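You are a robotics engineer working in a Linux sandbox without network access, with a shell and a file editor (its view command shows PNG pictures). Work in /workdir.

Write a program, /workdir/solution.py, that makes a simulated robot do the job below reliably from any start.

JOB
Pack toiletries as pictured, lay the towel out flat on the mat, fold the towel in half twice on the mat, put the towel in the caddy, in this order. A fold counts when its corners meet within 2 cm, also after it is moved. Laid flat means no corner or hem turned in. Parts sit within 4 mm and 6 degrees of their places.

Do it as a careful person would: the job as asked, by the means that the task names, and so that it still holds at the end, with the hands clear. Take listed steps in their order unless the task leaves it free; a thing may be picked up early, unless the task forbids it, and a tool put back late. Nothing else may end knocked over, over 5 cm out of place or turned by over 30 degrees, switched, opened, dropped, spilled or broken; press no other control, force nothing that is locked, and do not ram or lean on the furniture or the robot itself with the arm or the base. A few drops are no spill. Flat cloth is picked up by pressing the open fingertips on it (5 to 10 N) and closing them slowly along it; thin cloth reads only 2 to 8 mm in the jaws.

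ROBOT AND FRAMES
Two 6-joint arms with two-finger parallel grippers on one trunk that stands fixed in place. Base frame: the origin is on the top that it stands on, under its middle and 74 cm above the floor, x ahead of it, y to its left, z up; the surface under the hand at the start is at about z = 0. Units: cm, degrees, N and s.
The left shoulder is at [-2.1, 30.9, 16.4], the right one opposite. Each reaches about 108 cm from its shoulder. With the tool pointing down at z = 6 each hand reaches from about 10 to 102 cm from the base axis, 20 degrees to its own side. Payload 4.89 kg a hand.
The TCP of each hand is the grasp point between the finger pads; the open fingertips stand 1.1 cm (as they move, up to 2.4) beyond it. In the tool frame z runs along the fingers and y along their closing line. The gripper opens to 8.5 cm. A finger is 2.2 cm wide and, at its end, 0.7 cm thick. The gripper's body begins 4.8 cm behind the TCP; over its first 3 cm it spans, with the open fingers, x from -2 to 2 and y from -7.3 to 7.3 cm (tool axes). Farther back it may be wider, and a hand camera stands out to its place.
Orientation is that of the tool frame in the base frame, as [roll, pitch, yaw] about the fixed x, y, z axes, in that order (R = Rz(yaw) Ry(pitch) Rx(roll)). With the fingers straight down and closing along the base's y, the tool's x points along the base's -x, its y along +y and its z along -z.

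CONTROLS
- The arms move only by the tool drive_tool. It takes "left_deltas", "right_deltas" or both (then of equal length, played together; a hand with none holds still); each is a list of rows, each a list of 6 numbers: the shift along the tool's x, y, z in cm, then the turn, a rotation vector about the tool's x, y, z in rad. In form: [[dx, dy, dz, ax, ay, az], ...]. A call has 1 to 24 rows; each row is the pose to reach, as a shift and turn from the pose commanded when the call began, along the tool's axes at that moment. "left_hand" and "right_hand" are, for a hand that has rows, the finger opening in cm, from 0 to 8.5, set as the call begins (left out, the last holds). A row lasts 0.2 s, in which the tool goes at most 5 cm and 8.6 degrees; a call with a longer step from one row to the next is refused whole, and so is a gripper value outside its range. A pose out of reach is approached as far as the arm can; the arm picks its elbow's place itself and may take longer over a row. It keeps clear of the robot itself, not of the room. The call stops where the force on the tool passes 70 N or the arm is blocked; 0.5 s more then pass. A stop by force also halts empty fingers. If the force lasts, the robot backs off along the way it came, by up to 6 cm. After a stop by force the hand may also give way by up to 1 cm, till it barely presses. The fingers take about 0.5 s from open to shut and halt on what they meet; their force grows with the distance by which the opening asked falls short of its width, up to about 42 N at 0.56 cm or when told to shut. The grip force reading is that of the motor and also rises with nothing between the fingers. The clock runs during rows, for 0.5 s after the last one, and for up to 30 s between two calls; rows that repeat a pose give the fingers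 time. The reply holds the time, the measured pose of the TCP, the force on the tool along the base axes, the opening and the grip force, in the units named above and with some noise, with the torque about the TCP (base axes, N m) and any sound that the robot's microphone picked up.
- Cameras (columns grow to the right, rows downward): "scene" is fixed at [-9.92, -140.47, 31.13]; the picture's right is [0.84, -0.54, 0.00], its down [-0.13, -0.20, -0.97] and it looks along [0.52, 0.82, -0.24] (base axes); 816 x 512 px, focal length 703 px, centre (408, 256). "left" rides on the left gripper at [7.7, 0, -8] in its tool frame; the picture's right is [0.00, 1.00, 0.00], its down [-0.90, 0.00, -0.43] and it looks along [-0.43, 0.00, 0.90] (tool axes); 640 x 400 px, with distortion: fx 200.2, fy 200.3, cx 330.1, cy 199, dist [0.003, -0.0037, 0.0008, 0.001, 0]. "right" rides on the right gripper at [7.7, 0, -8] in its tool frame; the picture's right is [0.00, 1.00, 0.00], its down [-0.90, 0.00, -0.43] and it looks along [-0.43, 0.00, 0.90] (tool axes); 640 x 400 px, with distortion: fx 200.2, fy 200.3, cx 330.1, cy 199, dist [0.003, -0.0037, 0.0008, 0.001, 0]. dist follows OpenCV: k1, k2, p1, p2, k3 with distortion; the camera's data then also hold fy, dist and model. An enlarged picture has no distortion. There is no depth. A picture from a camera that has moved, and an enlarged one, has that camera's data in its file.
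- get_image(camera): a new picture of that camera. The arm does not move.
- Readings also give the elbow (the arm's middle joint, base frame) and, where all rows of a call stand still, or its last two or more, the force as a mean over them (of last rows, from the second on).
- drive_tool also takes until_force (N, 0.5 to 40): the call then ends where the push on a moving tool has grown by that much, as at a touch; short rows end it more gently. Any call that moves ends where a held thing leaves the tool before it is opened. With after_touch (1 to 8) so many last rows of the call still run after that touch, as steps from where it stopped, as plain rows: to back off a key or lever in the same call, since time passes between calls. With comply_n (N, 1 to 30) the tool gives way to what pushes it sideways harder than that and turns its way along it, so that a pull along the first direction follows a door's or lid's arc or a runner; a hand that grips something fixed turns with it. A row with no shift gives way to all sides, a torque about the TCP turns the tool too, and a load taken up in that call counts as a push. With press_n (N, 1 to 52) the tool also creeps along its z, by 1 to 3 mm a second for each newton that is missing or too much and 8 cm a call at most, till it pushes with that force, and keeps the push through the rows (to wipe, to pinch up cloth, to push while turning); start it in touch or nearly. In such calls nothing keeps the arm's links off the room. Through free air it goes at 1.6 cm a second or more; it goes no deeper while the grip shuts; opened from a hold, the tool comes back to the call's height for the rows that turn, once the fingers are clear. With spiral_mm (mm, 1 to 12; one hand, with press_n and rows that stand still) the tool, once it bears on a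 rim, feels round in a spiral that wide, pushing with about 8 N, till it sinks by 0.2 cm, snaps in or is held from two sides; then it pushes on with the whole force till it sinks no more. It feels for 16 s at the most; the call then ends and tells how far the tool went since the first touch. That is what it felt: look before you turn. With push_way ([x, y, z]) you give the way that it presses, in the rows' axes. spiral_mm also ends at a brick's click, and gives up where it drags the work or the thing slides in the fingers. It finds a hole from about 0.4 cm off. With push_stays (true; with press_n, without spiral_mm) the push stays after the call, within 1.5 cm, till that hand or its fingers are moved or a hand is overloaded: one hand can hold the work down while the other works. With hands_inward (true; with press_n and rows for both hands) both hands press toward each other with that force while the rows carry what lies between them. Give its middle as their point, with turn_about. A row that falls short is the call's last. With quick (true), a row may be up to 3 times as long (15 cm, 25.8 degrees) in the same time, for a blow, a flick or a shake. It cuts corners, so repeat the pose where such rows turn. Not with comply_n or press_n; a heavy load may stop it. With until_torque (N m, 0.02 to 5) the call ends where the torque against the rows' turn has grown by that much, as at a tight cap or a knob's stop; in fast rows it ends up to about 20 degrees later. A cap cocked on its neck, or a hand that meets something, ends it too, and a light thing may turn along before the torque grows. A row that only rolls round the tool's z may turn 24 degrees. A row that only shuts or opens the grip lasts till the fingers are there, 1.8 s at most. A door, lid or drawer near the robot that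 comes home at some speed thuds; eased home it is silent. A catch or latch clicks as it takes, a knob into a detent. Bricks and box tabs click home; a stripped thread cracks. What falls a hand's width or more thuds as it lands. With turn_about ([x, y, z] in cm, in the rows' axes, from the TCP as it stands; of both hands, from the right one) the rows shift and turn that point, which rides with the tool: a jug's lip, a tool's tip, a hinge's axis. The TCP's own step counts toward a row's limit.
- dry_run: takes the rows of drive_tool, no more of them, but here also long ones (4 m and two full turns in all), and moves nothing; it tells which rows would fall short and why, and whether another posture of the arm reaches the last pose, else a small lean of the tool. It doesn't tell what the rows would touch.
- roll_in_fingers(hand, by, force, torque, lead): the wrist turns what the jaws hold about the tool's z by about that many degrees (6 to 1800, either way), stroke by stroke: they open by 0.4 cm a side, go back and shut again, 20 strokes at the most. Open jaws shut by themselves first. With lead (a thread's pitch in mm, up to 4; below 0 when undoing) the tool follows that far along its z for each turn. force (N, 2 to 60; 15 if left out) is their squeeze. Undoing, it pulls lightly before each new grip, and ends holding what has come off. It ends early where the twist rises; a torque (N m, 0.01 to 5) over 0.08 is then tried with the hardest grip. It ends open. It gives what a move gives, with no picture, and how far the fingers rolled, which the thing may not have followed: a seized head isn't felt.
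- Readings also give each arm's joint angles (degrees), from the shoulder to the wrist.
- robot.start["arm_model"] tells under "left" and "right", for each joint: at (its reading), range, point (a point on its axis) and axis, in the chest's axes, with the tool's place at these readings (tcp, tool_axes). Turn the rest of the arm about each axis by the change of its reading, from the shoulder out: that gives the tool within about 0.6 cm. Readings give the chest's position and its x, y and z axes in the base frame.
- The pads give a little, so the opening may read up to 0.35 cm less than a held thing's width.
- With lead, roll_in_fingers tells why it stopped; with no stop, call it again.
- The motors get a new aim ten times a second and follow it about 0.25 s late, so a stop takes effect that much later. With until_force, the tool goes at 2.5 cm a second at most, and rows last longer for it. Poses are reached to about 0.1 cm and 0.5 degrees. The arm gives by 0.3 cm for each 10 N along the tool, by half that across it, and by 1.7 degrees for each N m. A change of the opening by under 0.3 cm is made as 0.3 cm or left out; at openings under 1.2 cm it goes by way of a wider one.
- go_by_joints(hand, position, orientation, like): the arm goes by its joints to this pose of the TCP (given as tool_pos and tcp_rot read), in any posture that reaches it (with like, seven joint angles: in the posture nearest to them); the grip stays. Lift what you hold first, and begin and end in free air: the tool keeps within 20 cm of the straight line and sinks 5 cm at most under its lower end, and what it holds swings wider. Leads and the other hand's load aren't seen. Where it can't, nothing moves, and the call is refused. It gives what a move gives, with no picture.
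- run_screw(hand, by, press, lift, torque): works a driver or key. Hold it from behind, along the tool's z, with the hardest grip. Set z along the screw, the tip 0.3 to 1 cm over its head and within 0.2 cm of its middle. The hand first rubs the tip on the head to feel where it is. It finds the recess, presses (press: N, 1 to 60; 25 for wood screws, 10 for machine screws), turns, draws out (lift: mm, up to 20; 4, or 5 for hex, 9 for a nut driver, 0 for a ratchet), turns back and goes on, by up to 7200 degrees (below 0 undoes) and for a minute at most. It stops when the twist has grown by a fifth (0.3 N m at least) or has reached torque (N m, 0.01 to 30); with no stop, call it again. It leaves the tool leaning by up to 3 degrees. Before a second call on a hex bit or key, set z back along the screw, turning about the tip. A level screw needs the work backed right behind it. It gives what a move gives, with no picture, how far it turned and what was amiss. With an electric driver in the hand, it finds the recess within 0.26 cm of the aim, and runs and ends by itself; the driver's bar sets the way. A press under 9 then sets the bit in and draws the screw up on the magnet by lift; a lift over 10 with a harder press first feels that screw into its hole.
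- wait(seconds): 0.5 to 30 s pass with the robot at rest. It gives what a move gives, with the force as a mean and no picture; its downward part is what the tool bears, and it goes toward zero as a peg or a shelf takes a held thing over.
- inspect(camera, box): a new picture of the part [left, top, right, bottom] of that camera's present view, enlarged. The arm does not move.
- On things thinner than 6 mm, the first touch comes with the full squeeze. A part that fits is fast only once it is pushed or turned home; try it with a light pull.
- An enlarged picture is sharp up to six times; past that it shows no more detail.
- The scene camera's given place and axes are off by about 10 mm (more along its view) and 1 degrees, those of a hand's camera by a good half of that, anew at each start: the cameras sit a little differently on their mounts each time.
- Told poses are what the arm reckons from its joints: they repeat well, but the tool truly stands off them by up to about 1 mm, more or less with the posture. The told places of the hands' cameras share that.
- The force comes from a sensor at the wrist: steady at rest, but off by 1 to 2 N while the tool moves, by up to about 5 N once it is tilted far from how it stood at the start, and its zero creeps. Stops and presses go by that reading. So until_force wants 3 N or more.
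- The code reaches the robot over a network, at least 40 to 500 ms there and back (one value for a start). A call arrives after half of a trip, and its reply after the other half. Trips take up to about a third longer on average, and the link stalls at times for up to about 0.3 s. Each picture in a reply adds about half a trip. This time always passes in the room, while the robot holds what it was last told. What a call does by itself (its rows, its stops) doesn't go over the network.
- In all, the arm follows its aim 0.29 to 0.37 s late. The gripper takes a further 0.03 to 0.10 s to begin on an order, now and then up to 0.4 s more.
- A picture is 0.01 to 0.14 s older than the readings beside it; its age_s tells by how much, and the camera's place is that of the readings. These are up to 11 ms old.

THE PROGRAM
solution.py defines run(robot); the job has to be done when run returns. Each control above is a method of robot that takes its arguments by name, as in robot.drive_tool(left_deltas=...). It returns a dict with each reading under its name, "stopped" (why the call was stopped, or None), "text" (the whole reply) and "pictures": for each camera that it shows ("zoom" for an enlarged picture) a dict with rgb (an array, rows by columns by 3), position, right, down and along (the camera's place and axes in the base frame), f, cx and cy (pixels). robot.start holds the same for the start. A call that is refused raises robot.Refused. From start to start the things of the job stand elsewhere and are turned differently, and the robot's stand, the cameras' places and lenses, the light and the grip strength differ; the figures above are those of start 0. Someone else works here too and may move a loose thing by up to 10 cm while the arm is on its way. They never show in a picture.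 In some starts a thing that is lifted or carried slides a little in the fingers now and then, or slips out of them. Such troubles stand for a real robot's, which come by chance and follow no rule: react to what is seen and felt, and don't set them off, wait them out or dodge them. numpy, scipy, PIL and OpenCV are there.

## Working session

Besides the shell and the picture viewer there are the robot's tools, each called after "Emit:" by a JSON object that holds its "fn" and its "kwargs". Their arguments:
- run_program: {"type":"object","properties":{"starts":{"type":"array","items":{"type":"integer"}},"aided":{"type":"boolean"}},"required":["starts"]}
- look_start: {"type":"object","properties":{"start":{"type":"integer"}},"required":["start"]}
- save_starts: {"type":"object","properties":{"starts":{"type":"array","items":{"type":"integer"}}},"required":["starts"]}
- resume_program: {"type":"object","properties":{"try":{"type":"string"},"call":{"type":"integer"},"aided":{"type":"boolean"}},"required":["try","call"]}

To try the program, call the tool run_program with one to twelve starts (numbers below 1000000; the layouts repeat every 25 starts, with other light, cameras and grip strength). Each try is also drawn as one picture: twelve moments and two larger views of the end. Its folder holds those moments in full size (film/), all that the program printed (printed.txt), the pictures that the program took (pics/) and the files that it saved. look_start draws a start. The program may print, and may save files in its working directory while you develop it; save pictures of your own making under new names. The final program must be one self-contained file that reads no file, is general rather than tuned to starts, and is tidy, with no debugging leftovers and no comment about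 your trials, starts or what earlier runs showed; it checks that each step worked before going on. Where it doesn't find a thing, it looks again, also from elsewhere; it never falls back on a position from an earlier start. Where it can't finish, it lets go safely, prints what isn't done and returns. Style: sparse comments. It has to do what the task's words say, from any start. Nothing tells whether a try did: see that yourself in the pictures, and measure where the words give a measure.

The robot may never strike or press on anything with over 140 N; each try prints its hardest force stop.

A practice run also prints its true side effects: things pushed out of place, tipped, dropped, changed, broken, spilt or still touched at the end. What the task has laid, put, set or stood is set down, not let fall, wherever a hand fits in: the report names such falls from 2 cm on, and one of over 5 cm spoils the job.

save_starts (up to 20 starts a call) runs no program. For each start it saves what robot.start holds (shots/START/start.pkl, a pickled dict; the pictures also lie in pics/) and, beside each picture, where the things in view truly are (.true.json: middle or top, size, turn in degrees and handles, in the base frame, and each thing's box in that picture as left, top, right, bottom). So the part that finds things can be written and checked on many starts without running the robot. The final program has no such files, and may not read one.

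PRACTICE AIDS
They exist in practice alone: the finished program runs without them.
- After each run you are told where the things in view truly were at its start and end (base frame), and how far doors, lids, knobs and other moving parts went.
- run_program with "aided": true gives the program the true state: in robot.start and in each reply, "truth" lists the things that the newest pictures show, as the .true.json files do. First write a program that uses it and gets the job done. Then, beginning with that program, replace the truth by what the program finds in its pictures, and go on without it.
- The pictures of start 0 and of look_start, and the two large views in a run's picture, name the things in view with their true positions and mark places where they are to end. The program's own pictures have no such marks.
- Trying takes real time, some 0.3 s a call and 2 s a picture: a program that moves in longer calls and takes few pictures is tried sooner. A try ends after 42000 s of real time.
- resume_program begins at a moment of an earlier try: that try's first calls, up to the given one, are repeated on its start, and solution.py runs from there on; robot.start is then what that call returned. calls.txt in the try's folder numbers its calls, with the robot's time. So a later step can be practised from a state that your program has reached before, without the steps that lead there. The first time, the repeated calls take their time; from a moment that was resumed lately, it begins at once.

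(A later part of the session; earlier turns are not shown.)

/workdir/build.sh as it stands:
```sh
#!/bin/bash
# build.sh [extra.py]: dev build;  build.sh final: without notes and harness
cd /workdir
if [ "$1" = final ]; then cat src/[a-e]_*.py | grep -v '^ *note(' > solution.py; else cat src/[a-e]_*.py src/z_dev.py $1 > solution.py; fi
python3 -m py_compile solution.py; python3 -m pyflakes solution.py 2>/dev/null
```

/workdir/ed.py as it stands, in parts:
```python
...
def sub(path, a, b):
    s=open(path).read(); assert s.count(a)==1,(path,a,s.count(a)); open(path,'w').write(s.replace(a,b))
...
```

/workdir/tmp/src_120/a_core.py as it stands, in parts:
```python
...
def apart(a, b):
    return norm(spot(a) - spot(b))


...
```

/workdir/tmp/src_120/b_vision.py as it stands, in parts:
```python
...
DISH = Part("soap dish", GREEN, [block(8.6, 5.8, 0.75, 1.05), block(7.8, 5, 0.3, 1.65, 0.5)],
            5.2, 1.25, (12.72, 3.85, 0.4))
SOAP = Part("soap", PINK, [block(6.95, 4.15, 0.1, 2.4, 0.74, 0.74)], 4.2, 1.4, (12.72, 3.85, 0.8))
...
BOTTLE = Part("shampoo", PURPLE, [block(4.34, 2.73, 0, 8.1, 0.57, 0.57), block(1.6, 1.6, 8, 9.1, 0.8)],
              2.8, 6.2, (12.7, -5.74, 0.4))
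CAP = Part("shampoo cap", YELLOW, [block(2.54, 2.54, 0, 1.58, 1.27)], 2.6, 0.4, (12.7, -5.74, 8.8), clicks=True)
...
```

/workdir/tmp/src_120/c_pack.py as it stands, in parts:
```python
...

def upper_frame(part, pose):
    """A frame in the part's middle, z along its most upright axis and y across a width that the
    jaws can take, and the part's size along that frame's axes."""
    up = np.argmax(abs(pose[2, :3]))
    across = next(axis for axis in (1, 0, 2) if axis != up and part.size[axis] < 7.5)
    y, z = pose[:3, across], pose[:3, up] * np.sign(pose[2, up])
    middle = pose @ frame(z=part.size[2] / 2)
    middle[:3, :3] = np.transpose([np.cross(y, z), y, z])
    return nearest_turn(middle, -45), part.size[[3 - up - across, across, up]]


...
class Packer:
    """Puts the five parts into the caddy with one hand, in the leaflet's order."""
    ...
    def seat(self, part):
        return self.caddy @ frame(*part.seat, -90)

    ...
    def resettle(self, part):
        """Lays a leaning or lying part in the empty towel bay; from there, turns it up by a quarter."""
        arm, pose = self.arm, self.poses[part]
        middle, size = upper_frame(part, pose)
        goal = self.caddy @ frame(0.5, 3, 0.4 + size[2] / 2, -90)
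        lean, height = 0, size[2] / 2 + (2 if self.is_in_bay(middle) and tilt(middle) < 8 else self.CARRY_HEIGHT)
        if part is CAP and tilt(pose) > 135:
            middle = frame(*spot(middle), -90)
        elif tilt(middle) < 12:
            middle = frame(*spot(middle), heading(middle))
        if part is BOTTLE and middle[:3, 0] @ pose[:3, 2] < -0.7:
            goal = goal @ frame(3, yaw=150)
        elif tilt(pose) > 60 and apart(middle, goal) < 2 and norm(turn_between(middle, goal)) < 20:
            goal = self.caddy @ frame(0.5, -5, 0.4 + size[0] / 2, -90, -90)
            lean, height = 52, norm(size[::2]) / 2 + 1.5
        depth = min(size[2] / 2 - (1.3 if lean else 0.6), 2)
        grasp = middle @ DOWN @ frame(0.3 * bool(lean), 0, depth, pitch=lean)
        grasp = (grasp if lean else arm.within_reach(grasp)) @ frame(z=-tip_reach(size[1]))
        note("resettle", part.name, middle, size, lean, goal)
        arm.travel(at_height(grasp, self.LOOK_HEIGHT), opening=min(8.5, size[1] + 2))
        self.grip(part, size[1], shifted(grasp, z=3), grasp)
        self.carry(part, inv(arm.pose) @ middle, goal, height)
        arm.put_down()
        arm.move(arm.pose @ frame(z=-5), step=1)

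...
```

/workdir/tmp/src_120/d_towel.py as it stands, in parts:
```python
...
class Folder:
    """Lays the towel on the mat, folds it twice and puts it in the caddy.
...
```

```bash
cd /workdir && cat src/b_vision.py
```

```text
# ---------------------------------------------------------------- things and how they are seen

@dataclass(frozen=True)
class Colour:
    """A sector of the plane of log(R/G) and log(B/G), and the channel mix that shows its edges."""
    hue: float
    spread: float
    least: float
    mix: tuple


BLUE = Colour(146, 17, 0.28, (-1, 0, 1))
GREEN = Colour(-146, 22, 0.17, (-0.6, 1, -0.4))
PINK = Colour(24, 22, 0.1, (0.55, -1, 0.45))
PURPLE = Colour(76, 30, 0.25, (0.5, -1, 0.5))
YELLOW = Colour(-82, 14, 0.5, (0.3, 0.7, -1))
TEAL = Colour(174, 11, 0.45, (-1, 1, 0))
WOOD = Colour(-58, 16, 0.19, (1, 0, -1))
GREY = Colour(115, 40, 0.0, (-1, 0, 1))
OVEREXPOSED = np.log(252)


@dataclass(eq=False)
class Thing:
    """A rigid thing as convex pieces; its origin is under its middle, x along its length."""
    name: str
    colour: Colour
    shape: list

    @property
    def size(self):
        return np.vstack(self.shape).max(0) * (2, 2, 1)


@dataclass(eq=False)
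class Part(Thing):
    """The fingertips take it grip_height above its foot; its seat is given in the caddy's frame."""
    grip_width: float
    grip_height: float
    seat: tuple
    clicks: bool = False


CADDY = Thing("caddy", BLUE, [np.vstack([block(35, 19, 3.1, 3.1, 1.2), block(34.7, 18.7, 0.3, 0.3, 1.2)])])
MAT = Thing("mat", GREY, [block(40, 55, 0.2, 0.2, 1.5)])
DISH = Part("soap dish", GREEN, [block(8.6, 5.8, 0.75, 1.05), block(7.8, 5, 0.3, 1.65, 0.5)],
            5.2, 1.25, (12.72, 3.85, 0.4))
SOAP = Part("soap", PINK, [block(6.95, 4.15, 0.1, 2.4, 0.74, 0.74)], 4.2, 1.4, (12.72, 3.85, 0.8))
LID = Part("dish lid", GREEN, [block(8.62, 5.82, 0.1, 1.95)], 5.9, 0.85, (12.72, 3.85, 1.55), clicks=True)
BOTTLE = Part("shampoo", PURPLE, [block(4.34, 2.73, 0, 8.1, 0.57, 0.57), block(1.6, 1.6, 8, 9.1, 0.8)],
              2.8, 6.2, (12.7, -5.74, 0.4))
CAP = Part("shampoo cap", YELLOW, [block(2.54, 2.54, 0, 1.58, 1.27)], 2.6, 0.4, (12.7, -5.74, 8.8), clicks=True)
PARTS = (DISH, SOAP, LID, BOTTLE, CAP)
LEAFLET_X = 55.0

# How far a fit may stray from its guess: shifts and turns along the thing's own axes.
ON_LEVEL = (5, 5, 0, 0, 0, 30)
UPRIGHT = (5, 5, 1, 0, 0, 30)
ANYHOW = (2, 2, 2, 15, 15, 30)
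SLID_DOWN = (0.02, 0.05, 1, 0, 0, 0)


def opened(mask, size):
    """The mask without its parts that are thinner than this."""
    return cv2.morphologyEx(mask, cv2.MORPH_OPEN, np.ones((size, size)))


def colour_cast(log):
    """The tint that a camera gives to the white things in its picture."""
    tint = log - log[..., 1:2]
    pale = (norm(tint, axis=2) < 0.25) & (log.max(2) < OVEREXPOSED)
    return np.median(tint[pale & (log[..., 1] > np.percentile(log[pale, 1], 97) - 0.3)], axis=0)


class View:
    """One picture of a hand's camera."""

    def __init__(self, arm, picture):
        self.arm, self.rgb = arm, picture["rgb"].astype(np.float32)
        self.focal, self.centre = picture["f"], np.array([picture["cx"], picture["cy"]]) - 0.5
        self.told = frame(*picture["position"])
        self.told[:3, :3] = np.transpose([picture["right"], picture["down"], picture["along"]])
        self.log = np.log(cv2.GaussianBlur(self.rgb, (0, 0), 0.8) + 6)
        if arm.cast is None:
            arm.cast = colour_cast(self.log)
        self.log -= np.where(self.log > OVEREXPOSED, np.minimum(arm.cast, 0), arm.cast)
        red, blue = self.log[..., 0] - self.log[..., 1], self.log[..., 2] - self.log[..., 1]
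        self.hue, self.saturation = np.degrees(np.arctan2(blue, red)), np.hypot(red, blue)
        self.neutral = (self.saturation < 0.3) & (red - blue < 0.19)
        self.hand = self.silhouette(hand_shape(arm.opening), arm.pose)
        self.masks = {}

    @property
    def camera(self):
        return self.told @ self.arm.mount

    def project(self, points):
        points = apply(inv(self.camera), points)
        return self.centre + self.focal * points[..., :2] / np.maximum(points[..., 2:], 0.5)

    def ground(self, pixels, z):
        """Where the rays through these pixels meet the level z."""
        camera = self.camera
        rays = (np.asarray(pixels) - self.centre) / self.focal @ camera[:3, :2].T + camera[:3, 2]
        return spot(camera) + rays * (z - camera[2, 3]) / np.minimum(rays[..., 2:], -0.05)

    def sample(self, image, points):
        pixels = self.project(points)
        return map_coordinates(image, [pixels[..., 1], pixels[..., 0]], order=1, mode="nearest")

    def silhouette(self, shape, pose):
        mask = np.zeros(self.hue.shape, np.uint8)
        for piece in shape:
            pixels = self.project(apply(pose, piece)).round().astype(np.int32)
            cv2.fillPoly(mask, [cv2.convexHull(pixels)], 1)
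        return mask

    def mask(self, colour):
        if colour not in self.masks:
            mask = (abs(wrap(self.hue - colour.hue)) < colour.spread) & (self.saturation > colour.least)
            if colour is GREY:
                table = np.median(np.append(self.log[self.mask(WOOD) > 0, 0], 5))
                mask = self.neutral & (self.log[..., 0] < table - 0.35)
            mask &= (self.log.max(2) > 3.7) & (self.hand == 0)
            self.masks[colour] = opened(mask.astype(np.uint8), 3)
        return self.masks[colour]

    def covering(self, thing):
        """Where other things may be in front of this one."""
        if thing is MAT:
            return opened(1 - (self.mask(GREY) | self.mask(WOOD)), 9)
        return np.max([self.mask(colour) for colour in {GREEN, PURPLE, YELLOW, TEAL} - {thing.colour}], 0)

    def blobs(self, colour):
        """Contour and area of each patch of a colour; the bottle's is closed over its label."""
        mask = self.mask(colour)
        if colour is PURPLE:
            _, labels = cv2.connectedComponents(mask)
            before_leaflet = self.ground(np.argwhere(mask)[:, ::-1], 0)[:, 0] < LEAFLET_X
            mask = mask & np.isin(labels, labels[mask > 0][before_leaflet])
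            mask = cv2.morphologyEx(mask, cv2.MORPH_CLOSE, np.ones((35, 35)))
        contours, _ = cv2.findContours(mask, cv2.RETR_EXTERNAL, cv2.CHAIN_APPROX_NONE)
        return [(contour[:, 0], cv2.drawContours(np.zeros_like(self.hand), [contour], 0, 1, -1))
                for contour in contours if len(contour) > 20]

    def sighting(self, thing, pose):
        """What the picture shows of a thing that stands about at this pose."""
        expected = self.silhouette(thing.shape, pose)
        return Sighting(self, thing, [(contour, area) for contour, area in self.blobs(thing.colour)
                                      if (area & expected).sum() > 0.25 * area.sum()])

    def candidates(self, thing):
        """A rough pose and a sighting for each patch on the table that has the thing's colour and size."""
        found = []
        for blob in self.blobs(thing.colour):
            points = self.ground(blob[0], min(thing.size[2], 3))[:, :2].astype(np.float32)
            (x, y), sides, yaw = cv2.minAreaRect(points)
            if 5 < x < LEAFLET_X and 0.4 * thing.size.min() < min(sides) and \
                    0.5 * thing.size[0] < max(sides) < 1.3 * norm(thing.size) + thing.size[2]:
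                found.append((frame(x, y, 0, yaw + 90 * np.argmax(sides)), Sighting(self, thing, [blob])))
        return found


class Sighting:
    """The area and the free outline of one thing in one picture."""

    def __init__(self, view, thing, blobs):
        self.view, self.thing = view, thing
        self.area = sum((area for _, area in blobs), np.zeros_like(view.hand))
        self.hidden = view.hand | view.covering(thing)
        doubtful = cv2.dilate(self.hidden, np.ones((13, 13)), borderValue=1) | (1 - view.mask(thing.colour))
        channel = cv2.GaussianBlur(view.rgb @ np.float32(thing.colour.mix), (0, 0), 1)
        outline = [sharpened(contour, channel)[doubtful[contour[:, 1], contour[:, 0]] == 0]
                   for contour, _ in blobs]
        outline = np.vstack([np.zeros((0, 2)), *outline])
        self.outline = outline[::1 + len(outline) // 200]

    def gaps(self, pose):
        """Distances in pixels from the outline seen to that of the thing at this pose."""
        hulls = [ConvexHull(self.view.project(apply(pose, piece))).equations for piece in self.thing.shape]
        return np.min([(self.outline @ hull[:, :2].T + hull[:, 2]).max(1) for hull in hulls], 0)

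    def misfit(self, pose):
        return np.mean([*np.minimum(abs(self.gaps(pose)), 5), 5])

    def agreement(self, pose):
        expected, shown = self.view.silhouette(self.thing.shape, pose), self.hidden == 0
        return (expected & self.area)[shown].sum() / ((expected | self.area)[shown].sum() + 10)


def sharpened(contour, channel):
    """Moves each point of a contour across it to where the channel falls most steeply."""
    points = gaussian_filter1d(contour.astype(float), 1, axis=0, mode="wrap")
    outward = unit(gaussian_filter1d(points, 2.5, axis=0, order=1, mode="wrap")[:, ::-1] * (-1, 1))
    steps = np.arange(-4, 4.1, 0.25)
    probes = points[:, None] + steps[:, None] * outward[:, None]
    profiles = map_coordinates(channel, [probes[..., 1], probes[..., 0]], order=1, mode="nearest")
    fall = -gaussian_filter1d(profiles, 2, axis=1, order=1, mode="nearest")
    weights = np.maximum(fall - 0.6 * fall.max(1, keepdims=True), 0) + 1e-9
    return points + outward * (weights @ steps / weights.sum(1))[:, None]


def solve(gaps, freedom):
    """The values, each within about its freedom, that close the gaps; stray gaps count little."""
    spread = np.diag(freedom)[np.flatnonzero(freedom)]
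    shares = np.zeros(len(spread))
    for scale in (16, 8, 8, 4, 4, 2, 2, 1, 0.6, 0.6):
        now = gaps(shares @ spread)
        slopes = np.array([(gaps(shares @ spread + 1e-3 * step) - now) / 1e-3 for step in spread])
        weighted = slopes / (4 + 4 * (now / scale) ** 2)
        change = np.linalg.solve(weighted @ slopes.T + np.eye(len(spread)), weighted @ now + shares)
        shares -= change / max(1, abs(change).max())
    return shares @ spread


def fit(sightings, guess, freedom):
    def gaps(values):
        return np.concatenate([sighting.gaps(guess @ offset(values)) for sighting in sightings])

    return guess @ offset(solve(gaps, freedom))


def calibrate(arm, views, poses):
    """Finds how the camera sits on the hand from several views of the same things.

    Returns the things' poses and the gap, in pixels, that is left in the worst view.
    """
    sightings = [view.sighting(thing, pose) for view in views for thing, pose in poses.items()]
    sightings = [s for s in sightings if len(s.outline) > 20]
    found = {}

    def gaps(values):
        arm.mount = offset(values)
        for k, thing in enumerate(poses, 1):
            found[thing] = poses[thing] @ offset(values[6 * k:])
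        return np.concatenate([[0], *(s.gaps(found[s.thing]) for s in sightings)])

    gaps(solve(gaps, (0.7,) * 6 + ON_LEVEL * len(poses)))
    left = [[abs(s.gaps(found[s.thing])) for s in sightings if s.view is view] for view in views]
    return found, max(np.median(np.concatenate(each or [[np.inf]])) for each in left)
```

```bash
cd /workdir && cat src/d_towel.py
```

```text
# ---------------------------------------------------------------- the towel

CORNERS = np.array([(-1, 1), (-1, -1), (1, -1), (1, 1)])


class Towel:
    """The towel as one picture shows it. Places are (x, y) in a frame that lies on the table."""

    def __init__(self, view, base, level=0.5):
        self.view, self.base, self.level = view, base, level
        self.area = self.patch()
        self.stripes = self.area & view.mask(TEAL)
        expect(self.area.any())

    def patch(self):
        """The teal stripes and the white between them, which is brighter and warmer than the mat."""
        view = self.view
        teal = view.mask(TEAL) & view.silhouette([block(56, 90, 0, 0)], frame(30.5, self.base[1, 3] + 8))
        away = cv2.distanceTransform(1 - teal, cv2.DIST_L2, 3)
        whiteness = cv2.GaussianBlur(view.log @ np.float32([2, 1, -2]), (0, 0), 0.8)
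        plain = view.neutral & (view.hand == 0) & (away > 3)
        expect((plain & (away < 12)).sum() > 100)
        bright = np.percentile(whiteness[plain & (away < 12)], 85)
        dark = np.percentile(whiteness[plain & (away < 70)], 25)
        white = view.neutral & (whiteness > bright - np.clip(0.55 * (bright - dark), 0.3, 0.7))
        blend = (away < 5) & (abs(wrap(view.hue - TEAL.hue)) < TEAL.spread) & (view.saturation > 0.28)
        mask = cv2.morphologyEx(teal | (white | blend) & (view.hand == 0), cv2.MORPH_CLOSE, np.ones((7, 7)))
        count, labels = cv2.connectedComponents(opened(mask, 15))
        shares = np.bincount(labels[teal > 0], minlength=count)
        core = ((labels > 0) & (shares[labels] > 0.1 * teal.sum())).astype(np.uint8)
        return opened(mask & cv2.dilate(core, np.ones((15, 15))), 3)

    def centred(self):
        """The same in the towel's own frame, without white things that lie next to it."""
        pixels = np.argwhere(opened(self.stripes, 7))[:, ::-1]
        expect(len(pixels) > 100)
        (x, y), sides, yaw = cv2.minAreaRect(self.view.ground(pixels, 0)[:, :2].astype(np.float32))
        self.base = nearest_turn(frame(x, y, 0, yaw + 90 * np.argmin(sides)), heading(self.base))
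        self.area &= self.view.silhouette([block(min(sides) + 2.5, max(sides) + 10, 0, 0)], self.base)
        self.level = (0.5, 1.0, 1.8)[self.folds]
        corners = self.corners
        self.base = self.base @ frame(*corners.mean(0), 0, bearing(CORNERS[:, 1] @ corners) - 90)
        return self

    def is_cut_off(self):
        return self.area.sum() > self.area[1:-1, 1:-1].sum()

    def outline(self, level=None):
        contours, _ = cv2.findContours(self.area, cv2.RETR_EXTERNAL, cv2.CHAIN_APPROX_NONE)
        return apply(inv(self.base), self.view.ground(np.vstack(contours)[:, 0], level or self.level))[:, :2]

    def corner(self, ahead, left):
        points = self.outline()
        return points[np.argmax(points @ (ahead, left))]

    @property
    def corners(self):
        return np.array([self.corner(*signs) for signs in CORNERS])

    @property
    def ends(self):
        return norm(self.corners[[0, 1]] - self.corners[[3, 2]], axis=1)

    @property
    def edges(self):
        return norm(self.corners[[0, 3]] - self.corners[[1, 2]], axis=1)

    @property
    def folds(self):
        return 0 if self.ends.max() > 20 else 1 if self.edges.max() > 35 else 2

    def width(self, left):
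        """During the first fold: from a near corner to the crease, just inside the towel's end."""
        inward = (self.corner(-1, left) - self.outline(1.2)) * (-1, left)
        return inward[abs(inward[:, 1] - 4) < 2, 0].max(initial=0)

    def crease(self, left):
        """Folded once: how far ahead the crease runs near one end."""
        x, y = self.outline().T
        return np.median(x[(x > 3) & (abs(y - 17.5 * left) < 2)])

    def shortfall(self):
        """During the second fold: by how much the upper half will end short, told by its first stripe."""
        across, along = np.arange(2, 5), np.arange(27, 10, -0.05)
        grid = np.stack(np.meshgrid(across, along, [2.8]), -1)[:, :, 0] + (*self.corner(-1, -1), 0)
        cloth, teal = (self.view.sample(mask, apply(self.base, grid)).sum(1) > 1 for mask in (self.area, self.stripes))
        crease, stripe = along[np.argmax(cloth)], along[1 + np.argmax(teal[:-1] > teal[1:])]
        return 1.32 * (stripe - 17.8) - 0.65 * (crease - 21.8)

    def from_above(self, image):
        """The image around the towel, a millimetre to the pixel; rows run along y."""
        grid = np.meshgrid(np.arange(-20, 20, 0.1), np.arange(-28, 28, 0.1), [self.level], indexing="ij")
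        return self.view.sample(image, apply(self.base, np.stack(grid, -1)[:, :, 0]))

    def bare_end(self):
        """Folded twice: how much of the lower half's white end shows beyond the upper half's teal one."""
        white, teal = (self.from_above(mask)[160:240].argmax(1) for mask in (self.area, self.stripes))
        return np.percentile(teal - white, 90) / 10

    def tuck(self):
        """How far left a hem or corner is turned in, if any is: there the stripes' edges don't run straight."""
        inner = cv2.erode(self.from_above(self.area), np.ones((31 + 10 * self.folds, 31))) > 0
        stripes = self.from_above(self.view.log[..., 1] - self.view.log[..., 0])
        across, along = np.abs(np.gradient(cv2.GaussianBlur(stripes, (0, 0), 1.5)))
        edges = inner & (np.hypot(across, along) > 0.04)
        note("jog", 100 * (edges & (across > 0.7 * along)).sum() / (1 + edges.sum()))
        _, jogs = np.nonzero(edges & (across > 0.7 * along))
        return np.median(jogs) / 10 - 28 if len(jogs) > 0.02 * edges.sum() else None


def arc(start, end, height):
    """Points along a half ellipse."""
    angles = np.linspace(0, np.pi, 21)[1:, None]
    return start + np.subtract(end, start) * (1 - np.cos(angles)) / 2 + np.sin(angles) * (0, 0, height)


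def lower_tip(base, x, z, lean, opening=1.5):
    """A hand that leans out along a frame's x, its lower fingertip at this place in the frame."""
    return base @ frame(x, 0, z, 0, lean) @ tool(-opening / 2, 0, tip_reach(opening), 90)


class Folder:
    """Lays the towel on the mat, folds it twice and puts it in the caddy.

    Points are those of the fingertips, in the frame that the towel had at the last overview.
    """

    LEANING_REACH = 9.0

    def __init__(self, rig, packer):
        self.rig, self.packer = rig, packer
        self.mat = self.towel = self.near = self.far = None

    def run(self):
        self.find_mat()
        for turn in range(14):
            try:
                if self.advance(self.overview(), turn):
                    return
            except Setback:
                note("SETBACK", where())
                self.let_go()
        raise Unfinished("the towel would not lie as it should")

    def advance(self, towel, turn):
        """Takes the step that the towel's state calls for; tells whether it is in the caddy."""
        ends, edges, tuck = towel.ends, towel.edges, towel.tuck()
        note("sides", ends, edges, tuck, inv(self.mat) @ towel.base)
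        if towel.folds == 0:
            note("STAGE flat")
            if self.slide_to(3, 1.8, 3):
                pass
            elif ends.min() > 26.3 and edges.min() > 42.3 and tuck is None:
                self.fold_once()
            else:
                self.smooth()
        elif towel.folds == 1:
            note("STAGE once")
            if self.slide_to(-1.5, 4.5, 10):
                pass
            elif tuck is not None and abs(tuck) > 11:
                self.spread_corner(self.rig.left if tuck > 0 else self.rig.right)
            elif tuck is not None:
                self.turn_hem_out(towel.corners, 3 * (turn % 2))
            elif ends.max() < 15 and edges.max() < 46.3:
                self.fold_twice()
            else:
                raise Unfinished("the corners of the first fold don't meet")
        else:
            note("STAGE twice", towel.bare_end())
            if tuck is not None or towel.bare_end() > 2.5:
                self.turn_end_out(towel.corner(-1, -1), 6.5)
            elif ends.max() < 17 and edges.max() < 25:
                return self.stow()
            else:
                raise Unfinished("the corners of the second fold don't meet")
        return False

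    # finding

    def find_mat(self):
        """Finds the mat with the right hand's camera and calibrates the left hand's camera on it."""
        left, right = self.rig.left, self.rig.right
        for y in (min(self.packer.caddy[1, 3] + 55, 5), -30, 0, -55):
            right.travel(tool(40, y, 32), 22, opening=8.5)
            views = [right.look()]
            for rough, sighting in views[0].candidates(MAT):
                pose = fit([sighting], nearest_turn(rough @ frame(yaw=90), 0), ON_LEVEL)
                if sighting.agreement(pose) > 0.8 and sighting.misfit(pose) < 2:
                    self.mat = pose
            if self.mat is not None:
                break
        else:
            raise Unfinished("the mat was not found")
        y = self.mat[1, 3]
        note("mat", self.mat)
        self.park(right)
        for pose in (tool(42, y + 20, 16, -90), tool(41, y + 4, 26), tool(42, y + 2, 22, 70)):
            left.travel(pose, 26)
            views.append(left.look())
        found, gap = calibrate(left, views, {MAT: self.mat})
        note("left calibrated", gap, found[MAT], spot(left.mount), turn_between(np.eye(4), left.mount))
        self.near, self.far = (left, right) if y > 2 else (right, left)

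    def park(self, arm):
        y = self.mat[1, 3]
        arm.travel(tool(36, max(y + 50, 45), 32) if arm.side > 0 else tool(40, min(y - 45, -45), 28), 26)

    def overview(self):
        self.park(self.far)
        middle = self.mat @ frame(0, 4)
        for _ in range(3):
            self.near.travel(tool(np.clip(middle[0, 3] + 3, 33, 45), middle[1, 3], 28), 22, opening=8.5)
            self.towel = Towel(self.near.look(spot(middle)), self.mat).centred()
            if not self.towel.is_cut_off():
                break
            middle = self.towel.base
        return self.towel

    def look(self, arm):
        return Towel(arm.look(), self.towel.base, self.towel.level)

    def look_closely(self, arm, signs):
        """A corner's place as seen from where the hand is; it must lie where the overview showed it."""
        corner = self.look(arm).corner(*signs)
        note("closely", corner, corner - self.towel.corner(*signs))
        expect(norm(corner - self.towel.corner(*signs)) < 1.5)
        return corner

    # moving

    def tips(self, arm, point, turn, opening):
        """With a turn of 90 the jaws close along x and the camera is on the outer side."""
        return arm.within_reach(self.towel.base @ tool(*point, -turn * arm.side)) @ frame(z=-tip_reach(opening))

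    def approach(self, points, turn, opening):
        for arm in (self.near, self.far):
            if arm in points:
                arm.travel(self.tips(arm, points[arm], turn, opening), 22, opening=opening)

    def move(self, ways, turn, opening, step=4.0):
        """Moves the fingertips of each hand through its points, all hands together."""
        poses = {arm: [self.tips(arm, point, turn, opening) for point in way] for arm, way in ways.items()}
        paths = {arm: arm.path(*way, way[-1], step=step) for arm, way in poses.items()}
        expect(self.rig.drive(paths, opening=opening or None))

    def touch(self, places, level, turn, opening):
        self.move({arm: [(*place, level + 4), (*place, level + 1.2)] for arm, place in places.items()}, turn, opening, 3)
        for arm in places:
            arm.move(shifted(arm.pose, z=-3), step=0.4, until_force=3.5)

    def lift(self, arms, by):
        return self.rig.drive({arm: arm.path(*[shifted(arm.pose, z=by)] * 2) for arm in arms})

    @property
    def bite(self):
        """The opening from which a pinch takes all layers."""
        return 6 if self.towel.folds else 4.8

    def pinch(self, places, turn):
        """Presses the open fingertips on the cloth and closes them along it."""
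        self.touch(places, self.towel.level, turn, self.bite)
        self.rig.drive({arm: [arm.pose] * 2 for arm in places}, opening=0, press_n=7)
        self.lift(places, 0.6)
        if not self.has_all_layers(places):
            self.spread(places, self.bite)
            raise Setback

    def has_all_layers(self, arms):
        return all(arm.opening > (0.29, 0.63)[self.towel.folds] for arm in arms)

    def spread(self, arms, opening):
        """Undoes a pinch: the fingertips open while they press on the cloth."""
        for share in (0, 0.4, 0.7, 1):
            self.rig.drive({arm: [arm.pose] * 4 for arm in arms}, opening=share * opening, press_n=7)

    def let_go(self):
        arms = (self.near, self.far)
        self.rig.drive({arm: [arm.pose] for arm in arms}, opening=4.8)
        self.lift(arms, 4)

    # laying out

    def slide_to(self, ahead, slack, skew):
        """Unless the towel lies about there on the mat, both hands draw it there."""
        goal = self.mat @ frame(ahead, 0.5)
        if apart(goal, self.towel.base) < slack and abs(heading(goal) - heading(self.towel.base)) < skew:
            return False
        left = 13 if self.towel.folds else 7
        self.draw({self.rig.left: (0, left), self.rig.right: (0, left - 26.5)}, goal, 90)
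        return True

    def draw(self, places, goal, turn):
        """Slides the towel to the goal under fingertips that press on it."""
        shift = goal @ inv(self.towel.base)
        self.approach({arm: (*place, 7) for arm, place in places.items()}, turn, 7.5)
        self.touch(places, self.towel.level, turn, 7.5)
        self.rig.drive({arm: arm.path(*[shift @ arm.pose] * 2, step=1.2) for arm in places}, press_n=5)
        self.lift(places, 5)

    def smooth(self):
        """Strokes from the middle out past the corners, just above the cloth."""
        arms = (self.near, self.far)
        self.approach({arm: (0, 11 * arm.side, 6) for arm in arms}, 0, 1.5)
        for ahead in (-1, 1):
            stroke = np.array([(3, 11, 4), (3, 11, 0.9), (14, 22, 0.9), (14, 22, 4)])
            self.move({arm: stroke * (ahead * arm.side, arm.side, 1) for arm in arms}, 0, 1.5, 1.5)

    # folding

    def fold_once(self):
        """Both hands bring the far corners onto the near ones, a little to the right of them:
        the second fold shifts the inner layers back."""
        towel, arms = self.towel, (self.near, self.far)
        self.approach({arm: (*towel.corner(1, arm.side) - (6, 7 * arm.side), 5) for arm in arms}, 90, self.bite)
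        grips = {arm: self.look_closely(arm, (1, arm.side)) - (2.75, 2.4 * arm.side) for arm in arms}
        self.pinch(grips, 90)
        along_ends = unit(CORNERS[:, 0] @ towel.corners)
        holds = {self.rig.left: 6.1 * along_ends - (0, 2.83), self.rig.right: 7.05 * along_ends + (0, 1.76)}

        def aim(arm, hand):
            held = self.look(arm)
            corner, width = held.corner(-1, arm.side), held.width(arm.side)
            note("WIDTH", arm.name[0], hand - corner, width)
            goal = corner + holds[arm]
            return corner, goal + (0.6 * (hand[0] - 2 * (width - 13.5) - goal[0]), 0)

        ends = {arm: towel.corner(-1, arm.side) + holds[arm] + (2, 0) for arm in arms}
        corners = self.bring_over(grips, ends, aim, 90, (0.8, 3.1, 6))
        self.let_go()
        self.turn_hem_out([corners[self.rig.left], corners[self.rig.right]])

    def fold_twice(self):
        """One hand brings the left end onto the right one."""
        towel, arm = self.towel, self.near
        self.approach({arm: (*towel.corner(-1, 1) + (7, -4.2), 6)}, 0, self.bite)
        grip = (towel.crease(1) - 6.7, self.look_closely(arm, (-0.4, 1))[1] - 4.2)
        self.pinch({arm: grip}, 0)
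        ahead = towel.crease(-1) - 6.93 - towel.corner(-1, -1)[0]

        def aim(arm, hand):
            held = self.look(arm)
            corner = held.corner(-1, -1)
            note("WIDTH", hand - corner, held.shortfall())
            return corner, corner + (ahead, np.clip(hand[1] - corner[1] - 0.85 * held.shortfall(), 8, 12.5))

        corners = self.bring_over({arm: grip}, {arm: towel.corner(-1, -1) + (ahead, 12.4)}, aim, 0, (1.2, 5.1, 9))
        self.let_go()
        self.turn_end_out(corners[arm])

    def bring_over(self, grips, ends, aim, turn, heights):
        """Swings the held edge over and swings again till the crease lies right.

        aim tells, for a hand at a place, the corner that it goes to and where the hand should be.
        """
        low, high, bow = heights
        ways = {arm: arc((*grips[arm], low), (*end, high), bow) for arm, end in ends.items()}
        self.move(ways, turn, 0)
        if not self.has_all_layers(ways):
            self.move({arm: [*way[::-1], (*grips[arm], low)] for arm, way in ways.items()}, turn, 0)
            self.spread(ways, self.bite)
            raise Setback
        for _ in range(5):
            aims = {arm: aim(arm, way[-1, :2]) for arm, way in ways.items()}
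            shifts = {arm: np.append(aims[arm][1] - way[-1, :2], 0) for arm, way in ways.items()}
            error = max(map(norm, shifts.values()))
            if error > 5:
                break
            back = 7 if error > 0.35 else 1
            self.move({arm: [*way[:-back - 1:-1], *way[-back:] + shifts[arm]] for arm, way in ways.items()}, turn, 0)
            ways = {arm: way + shifts[arm] for arm, way in ways.items()}
            if back == 1:
                break
        return {arm: corner for arm, (corner, _) in aims.items()}

    def turn_hem_out(self, corners, inset=0):
        """A hem that was pinched from above falls back on the fold; the fingers catch its edge and lift it over."""
        stroke = [(11.3, 7), (11.3, 2.3), (10.3, 1.5), (6.8, 1.5), (5.5, 2.4), (4, 2.9), (0.5, 2.9), (0.5, 6)]
        starts = {self.rig.left: corners[0] - (0, 7.7 + inset), self.rig.right: corners[1] + (0, 6.5 + inset)}
        self.rake({arm: [(x + ahead, y, z) for ahead, z in stroke] for arm, (x, y) in starts.items()}, 0, 8)

    def spread_corner(self, arm):
        """A pinch may leave a kink that no stroke opens; it is spread from behind, toward the corner."""
        x, y = self.towel.corner(-1, arm.side) + (6, -4.5 * arm.side)
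        if arm is self.far:
            self.park(self.near)
        self.rake({arm: [(x + 3, y, 6), (x + 3, y, 2.2), (x, y, 1.9), (x, y, 1.3)]}, 125, 0)
        self.spread([arm], 5.5)
        self.lift([arm], 5)

    def turn_end_out(self, corner, opening=2.5):
        stroke = [(17, 8), (15.5, 3), (9, 2.8), (6.5, 3.8), (3, 4), (3, 8)]
        self.rake({self.near: [(*corner + (6.7, left), z) for left, z in stroke]}, 90, opening)

    def rake(self, ways, turn, opening):
        if any(arm.pose[2, 3] > 16 for arm in ways):
            self.approach({arm: way[0] for arm, way in ways.items()}, turn, opening)
        self.move({arm: way[:1] for arm, way in ways.items()}, turn, opening)
        self.move(ways, turn, opening, 0.9)

    # stowing

    def stow(self):
        """Hanging would shift the layers, so the right hand leads the towel into the bay by its crease."""
        arm, place, settled = self.rig.right, self.towel.base, False
        self.park(self.rig.left)
        for _ in range(8):
            arm.travel(arm.within_reach(place @ tool(0, 1, 19, 90)), opening=7.5)
            view = arm.look()
            if apart(place, self.bay) < 15:
                self.packer.follow_caddy(view)
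            self.towel = Towel(view, place).centred()
            if self.towel.folds < 2:
                raise Unfinished("the towel has come unfolded")
            place = self.towel.base
            distance, skew = apart(place, self.bay), norm(turn_between(place, self.bay))
            note("STAGE stow", inv(self.bay) @ place, self.towel.corners, REL("seen", place))
            if settled and distance < 1.3 and skew < 8:
                note("STAGE stowed")
                return True
            if distance < 9 and skew < 45:
                place, settled = self.bay, True
                self.draw({arm: (0, 0)}, place, 90)
            elif place[1, 3] > self.LEANING_REACH:
                place = frame(34, self.LEANING_REACH - 1.5, 0, 5)
                self.draw({arm: (0, 0)}, place, 90)
            else:
                if self.take_crease():
                    place = self.lead_in()
                arm.stay(2, opening=4)
                arm.move(arm.pose @ frame(z=-6), step=1)
        raise Unfinished("the towel would not go into the caddy")

    @property
    def bay(self):
        return self.packer.caddy @ frame(-4.7, 0, 0, -90)

    def take_crease(self):
        """Gets one finger under the round crease and shuts the other on it; tells whether four layers are held."""
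        arm, outline = self.rig.right, self.towel.outline()
        crease = self.towel.base @ frame(0, outline[abs(outline[:, 0]) < 1.5, 1].max(), 0, 90)
        arm.travel(lower_tip(crease, 3, 3, 45, 6), 9, opening=6)
        arm.move(lower_tip(crease, 1, 0.65, 45, 6), lower_tip(crease, -1.6, 0.65, 45, 6), step=0.4)
        for opening, *place in ((4, -1.6, 0.8, 45), (2.5, -1.8, 1, 38), (0, -2.2, 1.3, 25)):
            arm.move(lower_tip(crease, *place, max(opening, 1.5)), opening=opening)
        arm.move(lower_tip(crease, -2.5, 3, 25), step=0.4)
        note(REL(f"pinched {arm.opening}", self.towel.base))
        return arm.opening > 0.7

    def lead_in(self):
        """The towel's open end stays down like a sledge: it is swung round, drawn over the rim and swung square.
        Returns about where the towel lies in the end."""
        arm, sledge = self.rig.right, self.towel.base @ frame(0, -4.5, 0, 90)
        for share, lean in ((0.35, 25), (1, 0)):
            goal = self.packer.caddy @ frame(-7.8, yaw=6)
            way = spot(goal) - spot(sledge)
            swing = [frame(*spot(sledge), yaw) for yaw in np.linspace(heading(sledge), bearing(way), 3)]
            sledge = shifted(swing[-1], *share * way)
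            if not self.lead([*swing, sledge], lean):
                break
            note(REL(f"led {share}", sledge @ frame(yaw=-90)))
            if share < 1:
                self.packer.follow_caddy(arm.look())
                note("caddy", self.packer.caddy)
        else:
            self.lead([sledge, goal], 0)
        crease = frame(*apply(arm.pose, (0, 0, tip_reach(1)))[:2], 0, heading(arm.pose) - 90)
        arm.move(arm.within_reach(lower_tip(crease, 2.7, 3.8, 10)), step=1)
        return crease @ frame(-5, yaw=-90)

    def lead(self, stops, lean):
        """Takes the sledge through these poses while the hand comes upright from its lean."""
        arm = self.rig.right
        way = [pose for a, b in zip(stops, stops[1:]) for pose in line(a, b, 1.4)]
        return arm.move(*(arm.within_reach(lower_tip(pose, 12, 8.5, max(0, lean - 2 * row)))
                          for row, pose in enumerate(way)), step=1.7)
```

```bash
cd /workdir && cat ed.py src/z_dev.py && cat > tmp/e.py <<'EOF'
from ed import *
sub(P, 'def upper_frame(part, pose):', 'def upper_frame(part, pose, widest=7.5):')
sub(P, 'part.size[axis] < 7.5)', 'part.size[axis] < widest)')
sub(P, '''        arm, pose = self.arm, self.poses[part]
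        middle, size = upper_frame(part, pose)
''', '''        arm, pose = self.arm, self.poses[part]
        in_dish = part is SOAP and apart(pose, self.seat(part)) < 4.5
        middle, size = upper_frame(part, pose, 5 if in_dish else 7.5)
''')
sub(P, '(1.3 if lean else 0.6), 2)', '(1.3 if lean else 0.6), 0.2 if in_dish else 2)')
EOF
PYTHONPATH=. python3 tmp/e.py
cat > tmp/rs.py <<'EOF'
_pack = Packer.pack
def _p(self, part):
    if part is DISH:
        self.handled |= {DISH, SOAP}
        self.poses[DISH] = self.seat(DISH); self.poses[SOAP] = self.seat(SOAP)
        return
    if part in (BOTTLE, CAP): return
    return _pack(self, part)
Packer.pack = _p
Folder.run = lambda self: None
Packer.check = lambda self: None
EOF
./build.sh tmp/rs.py; echo ok
```

```text
A,V,P,T,R=['/workdir/src/'+n+'.py' for n in ('a_core','b_vision','c_pack','d_towel','e_run')]
def sub(path, a, b):
    s=open(path).read(); assert s.count(a)==1,(path,a,s.count(a)); open(path,'w').write(s.replace(a,b))
def between(path, a, b, new):
    s=open(path).read(); i=s.index(a); j=s.index(b,i) if b else len(s); open(path,'w').write(s[:i]+new+s[j:])


# ================================================================ dev harness
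import pickle, sys, traceback
np.set_printoptions(precision=2, suppress=True, linewidth=250)
_log = open('log.txt', 'w')
def _fmt(a):
    if isinstance(a, np.ndarray) and a.shape == (4, 4): return f'{np.r_[spot(a), heading(a)]}'
    if isinstance(a, (float, np.floating)): return f'{a:.2f}'
    return str(a).replace('\n', '')
def note(*a): print('  #', *map(_fmt, a), file=_log, flush=True)
def where(): return [f'{f.name}:{f.line[:50]}' for f in traceback.extract_tb(sys.exc_info()[2]) if f.name != 'expect'][-1]
_WATCH = ('caddy', 'soap dish', 'pink soap', 'soap dish lid', 'travel shampoo', 'shampoo cap', 'towel', 'white toiletry tray', 'caddy leaflet', 'mosquito trap', 'emergency lantern', 'charging chart')
class _Spy:
    def __init__(s, robot): s._r = robot; s.start = robot.start; s.Refused = robot.Refused; s.n = 0; s.T = {}; s.truth = robot.start.get('truth'); s.all = {}
    def __getattr__(s, name):
        f = getattr(s._r, name)
        def call(**kw):
            rep = f(**kw); s.n += 1; s.last = rep
            who = [fr.name for fr in traceback.extract_stack()[:-1] if fr.name not in ('drive', 'move', 'stay', 'travel', '_look', 'look', '<listcomp>', '<dictcomp>')][-1]
            if name == 'drive_tool':
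                for h in ('left', 'right'):
                    if h + '_deltas' in kw:
                        o = {k: round(v, 1) for k, v in kw.items() if isinstance(v, (int, float))}
                        snd = [l for l in rep['text'].split('\n') if not l.startswith(('left_', 'right_', 'time_s', 'chest', 'stopped in', 'left joints', 'right joints', 'truth', 'head pan', 'stops so far'))]
                        print(f"{s.n} {who} {h[0]} t={rep['time_s']} p={rep[h+'_tool_pos']} r={rep[h+'_tcp_rot']} F={rep[h+'_contact_force']} o={rep[h+'_opening']} g={rep[h+'_grip_force']} {o or ''} {'STOP ' + rep['stopped'].replace('the force on the tool changed by as much as was asked; the', 'touch' + ' ' * 200)[11:150].strip() if rep['stopped'] else ''} {snd or ''}", file=_log, flush=True)
            if rep.get('truth'):
                s.truth = rep['truth']
                for t in s.truth:
                    if t['name'] in _WATCH and 'centre' in t:
                        s.all[t['name']] = t
                        v = np.r_[t['centre'], t['yaw'] / 10, t['tilt'] / 10] if 'yaw' in t else np.r_[np.ravel(t['own_corners']), t['top_z']] / 3
                        if t['name'] not in s.T or abs(v - s.T[t['name']]).max() > .05:
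                            s.T[t['name']] = v
                            print('      =', t['name'], *((t['centre'], t['yaw'], t['tilt']) if 'yaw' in t else (t['own_corners'], t['top_z'], t['lies_open'])), file=_log, flush=True)
            s.who = who
            return rep
        return call
_plain_look = Arm.look
def _look(self, *a, **k):
    v = _plain_look(self, *a, **k); s = self.rig.robot
    name = f'w{s.n:03d}_{s.who}_{self.name[0]}'
    print(name, file=_log, flush=True)
    pickle.dump(dict(pic=s.last['pictures']['zoom'], truth=list(s.all.values()), mount=self.mount, st={k: x for k, x in self.rig.readings.items() if k not in ('pictures', 'truth')}), open(name + '.pkl', 'wb'))
    return v
Arm.look = _look
_plain_run = run
def run(robot):
    global SPY
    SPY = _Spy(robot)
    try: (globals().get('dev_run') or _plain_run)(SPY)
    except Exception:
        print(traceback.format_exc(), file=_log, flush=True); raise
def REL(tag, F):
    if 'towel' not in SPY.all: return ''
    c = np.array(SPY.all['towel']['own_corners']); e = apply(inv(F), c)
    print('  # REL', tag, ''.join('(%.1f %.1f)' % tuple(v) for v in (e - e[1])[[0, 2, 3], :2]), '=%.1f' % max(norm((a - b)[:2]) for a in c for b in c), 'c1', e[1].round(1), 'z0', c[0, 2], 'top', SPY.all['towel']['top_z'], file=_log, flush=True); return ''
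_fails = [0]
def FAIL(): _fails[0] -= 1; return _fails[0] >= 0
ok
```

Emit:
{"fn": "resume_program", "kwargs": {"try": "121_start303", "call": 43, "aided": true}}

```text
start 303: the program ran to its end; ended at 381 s after 138 calls; force stops 0; side effects: none; picture: runs/122_start303/film.png
truly, at the start (base frame, cm): caddy middle [36.1, -41.2, 1.6], turned -90.0 degrees; soap dish middle [32.0, -18.7, 1.3], turned -90.0 degrees; pink soap middle [40.5, -18.7, 1.6], turned -85.0 degrees; travel shampoo middle [46.5, -26.8, 5.1], turned 0.0 degrees; soap dish lid middle [48.8, -18.7, 1.5], turned -90.0 degrees; shampoo cap middle [35.5, -26.8, 1.3], turned 90.0 degrees; towel middle [37.9, 29.8, 0.4], its own corners [[21.8, 51.1, 1.0], [26.3, 7.3, 0.4], [53.8, 9.3, 0.4], [48.1, 50.4, 0.3]], 100% lying open; mat top [38.5, 17.0, 0.2], turned -90.0 degrees; caddy top [31.4, -41.2, 0.4], turned -90.0 degrees; caddy leaflet middle [64.6, -32.0, 13.3], turned -90.0 degrees; white toiletry tray middle [40.5, -21.2, 0.6], turned -90.0 degrees
truly, at the end (base frame, cm): caddy middle [36.3, -41.2, 1.6], turned -90.0 degrees; soap dish middle [49.1, -37.3, 1.3], turned -90.0 degrees; pink soap middle [49.1, -37.4, 2.0], turned 90.0 degrees; travel shampoo middle [46.5, -26.8, 5.1], turned 0.0 degrees; soap dish lid middle [49.1, -37.3, 2.6], turned -90.0 degrees; shampoo cap middle [35.5, -26.8, 1.3], turned 90.0 degrees; towel middle [37.9, 29.8, 0.4], its own corners [[21.8, 51.1, 1.0], [26.3, 7.3, 0.4], [53.8, 9.3, 0.4], [48.1, 50.4, 0.3]], 100% lying open; mat top [38.5, 17.0, 0.2], turned -90.0 degrees; caddy top [31.6, -41.2, 0.4], turned -90.0 degrees; caddy leaflet middle [64.6, -32.0, 13.3], turned -90.0 degrees; white toiletry tray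 middle [40.5, -21.2, 0.6], turned -90.0 degrees; mosquito trap middle [46.6, 55.4, 6.9], turned -94.0 degrees; emergency lantern middle [47.3, 66.4, 7.5], turned -90.0 degrees; green lead middle [32.0, 63.8, 0.2]; yellow lead middle [22.5, 60.3, 0.2]
```

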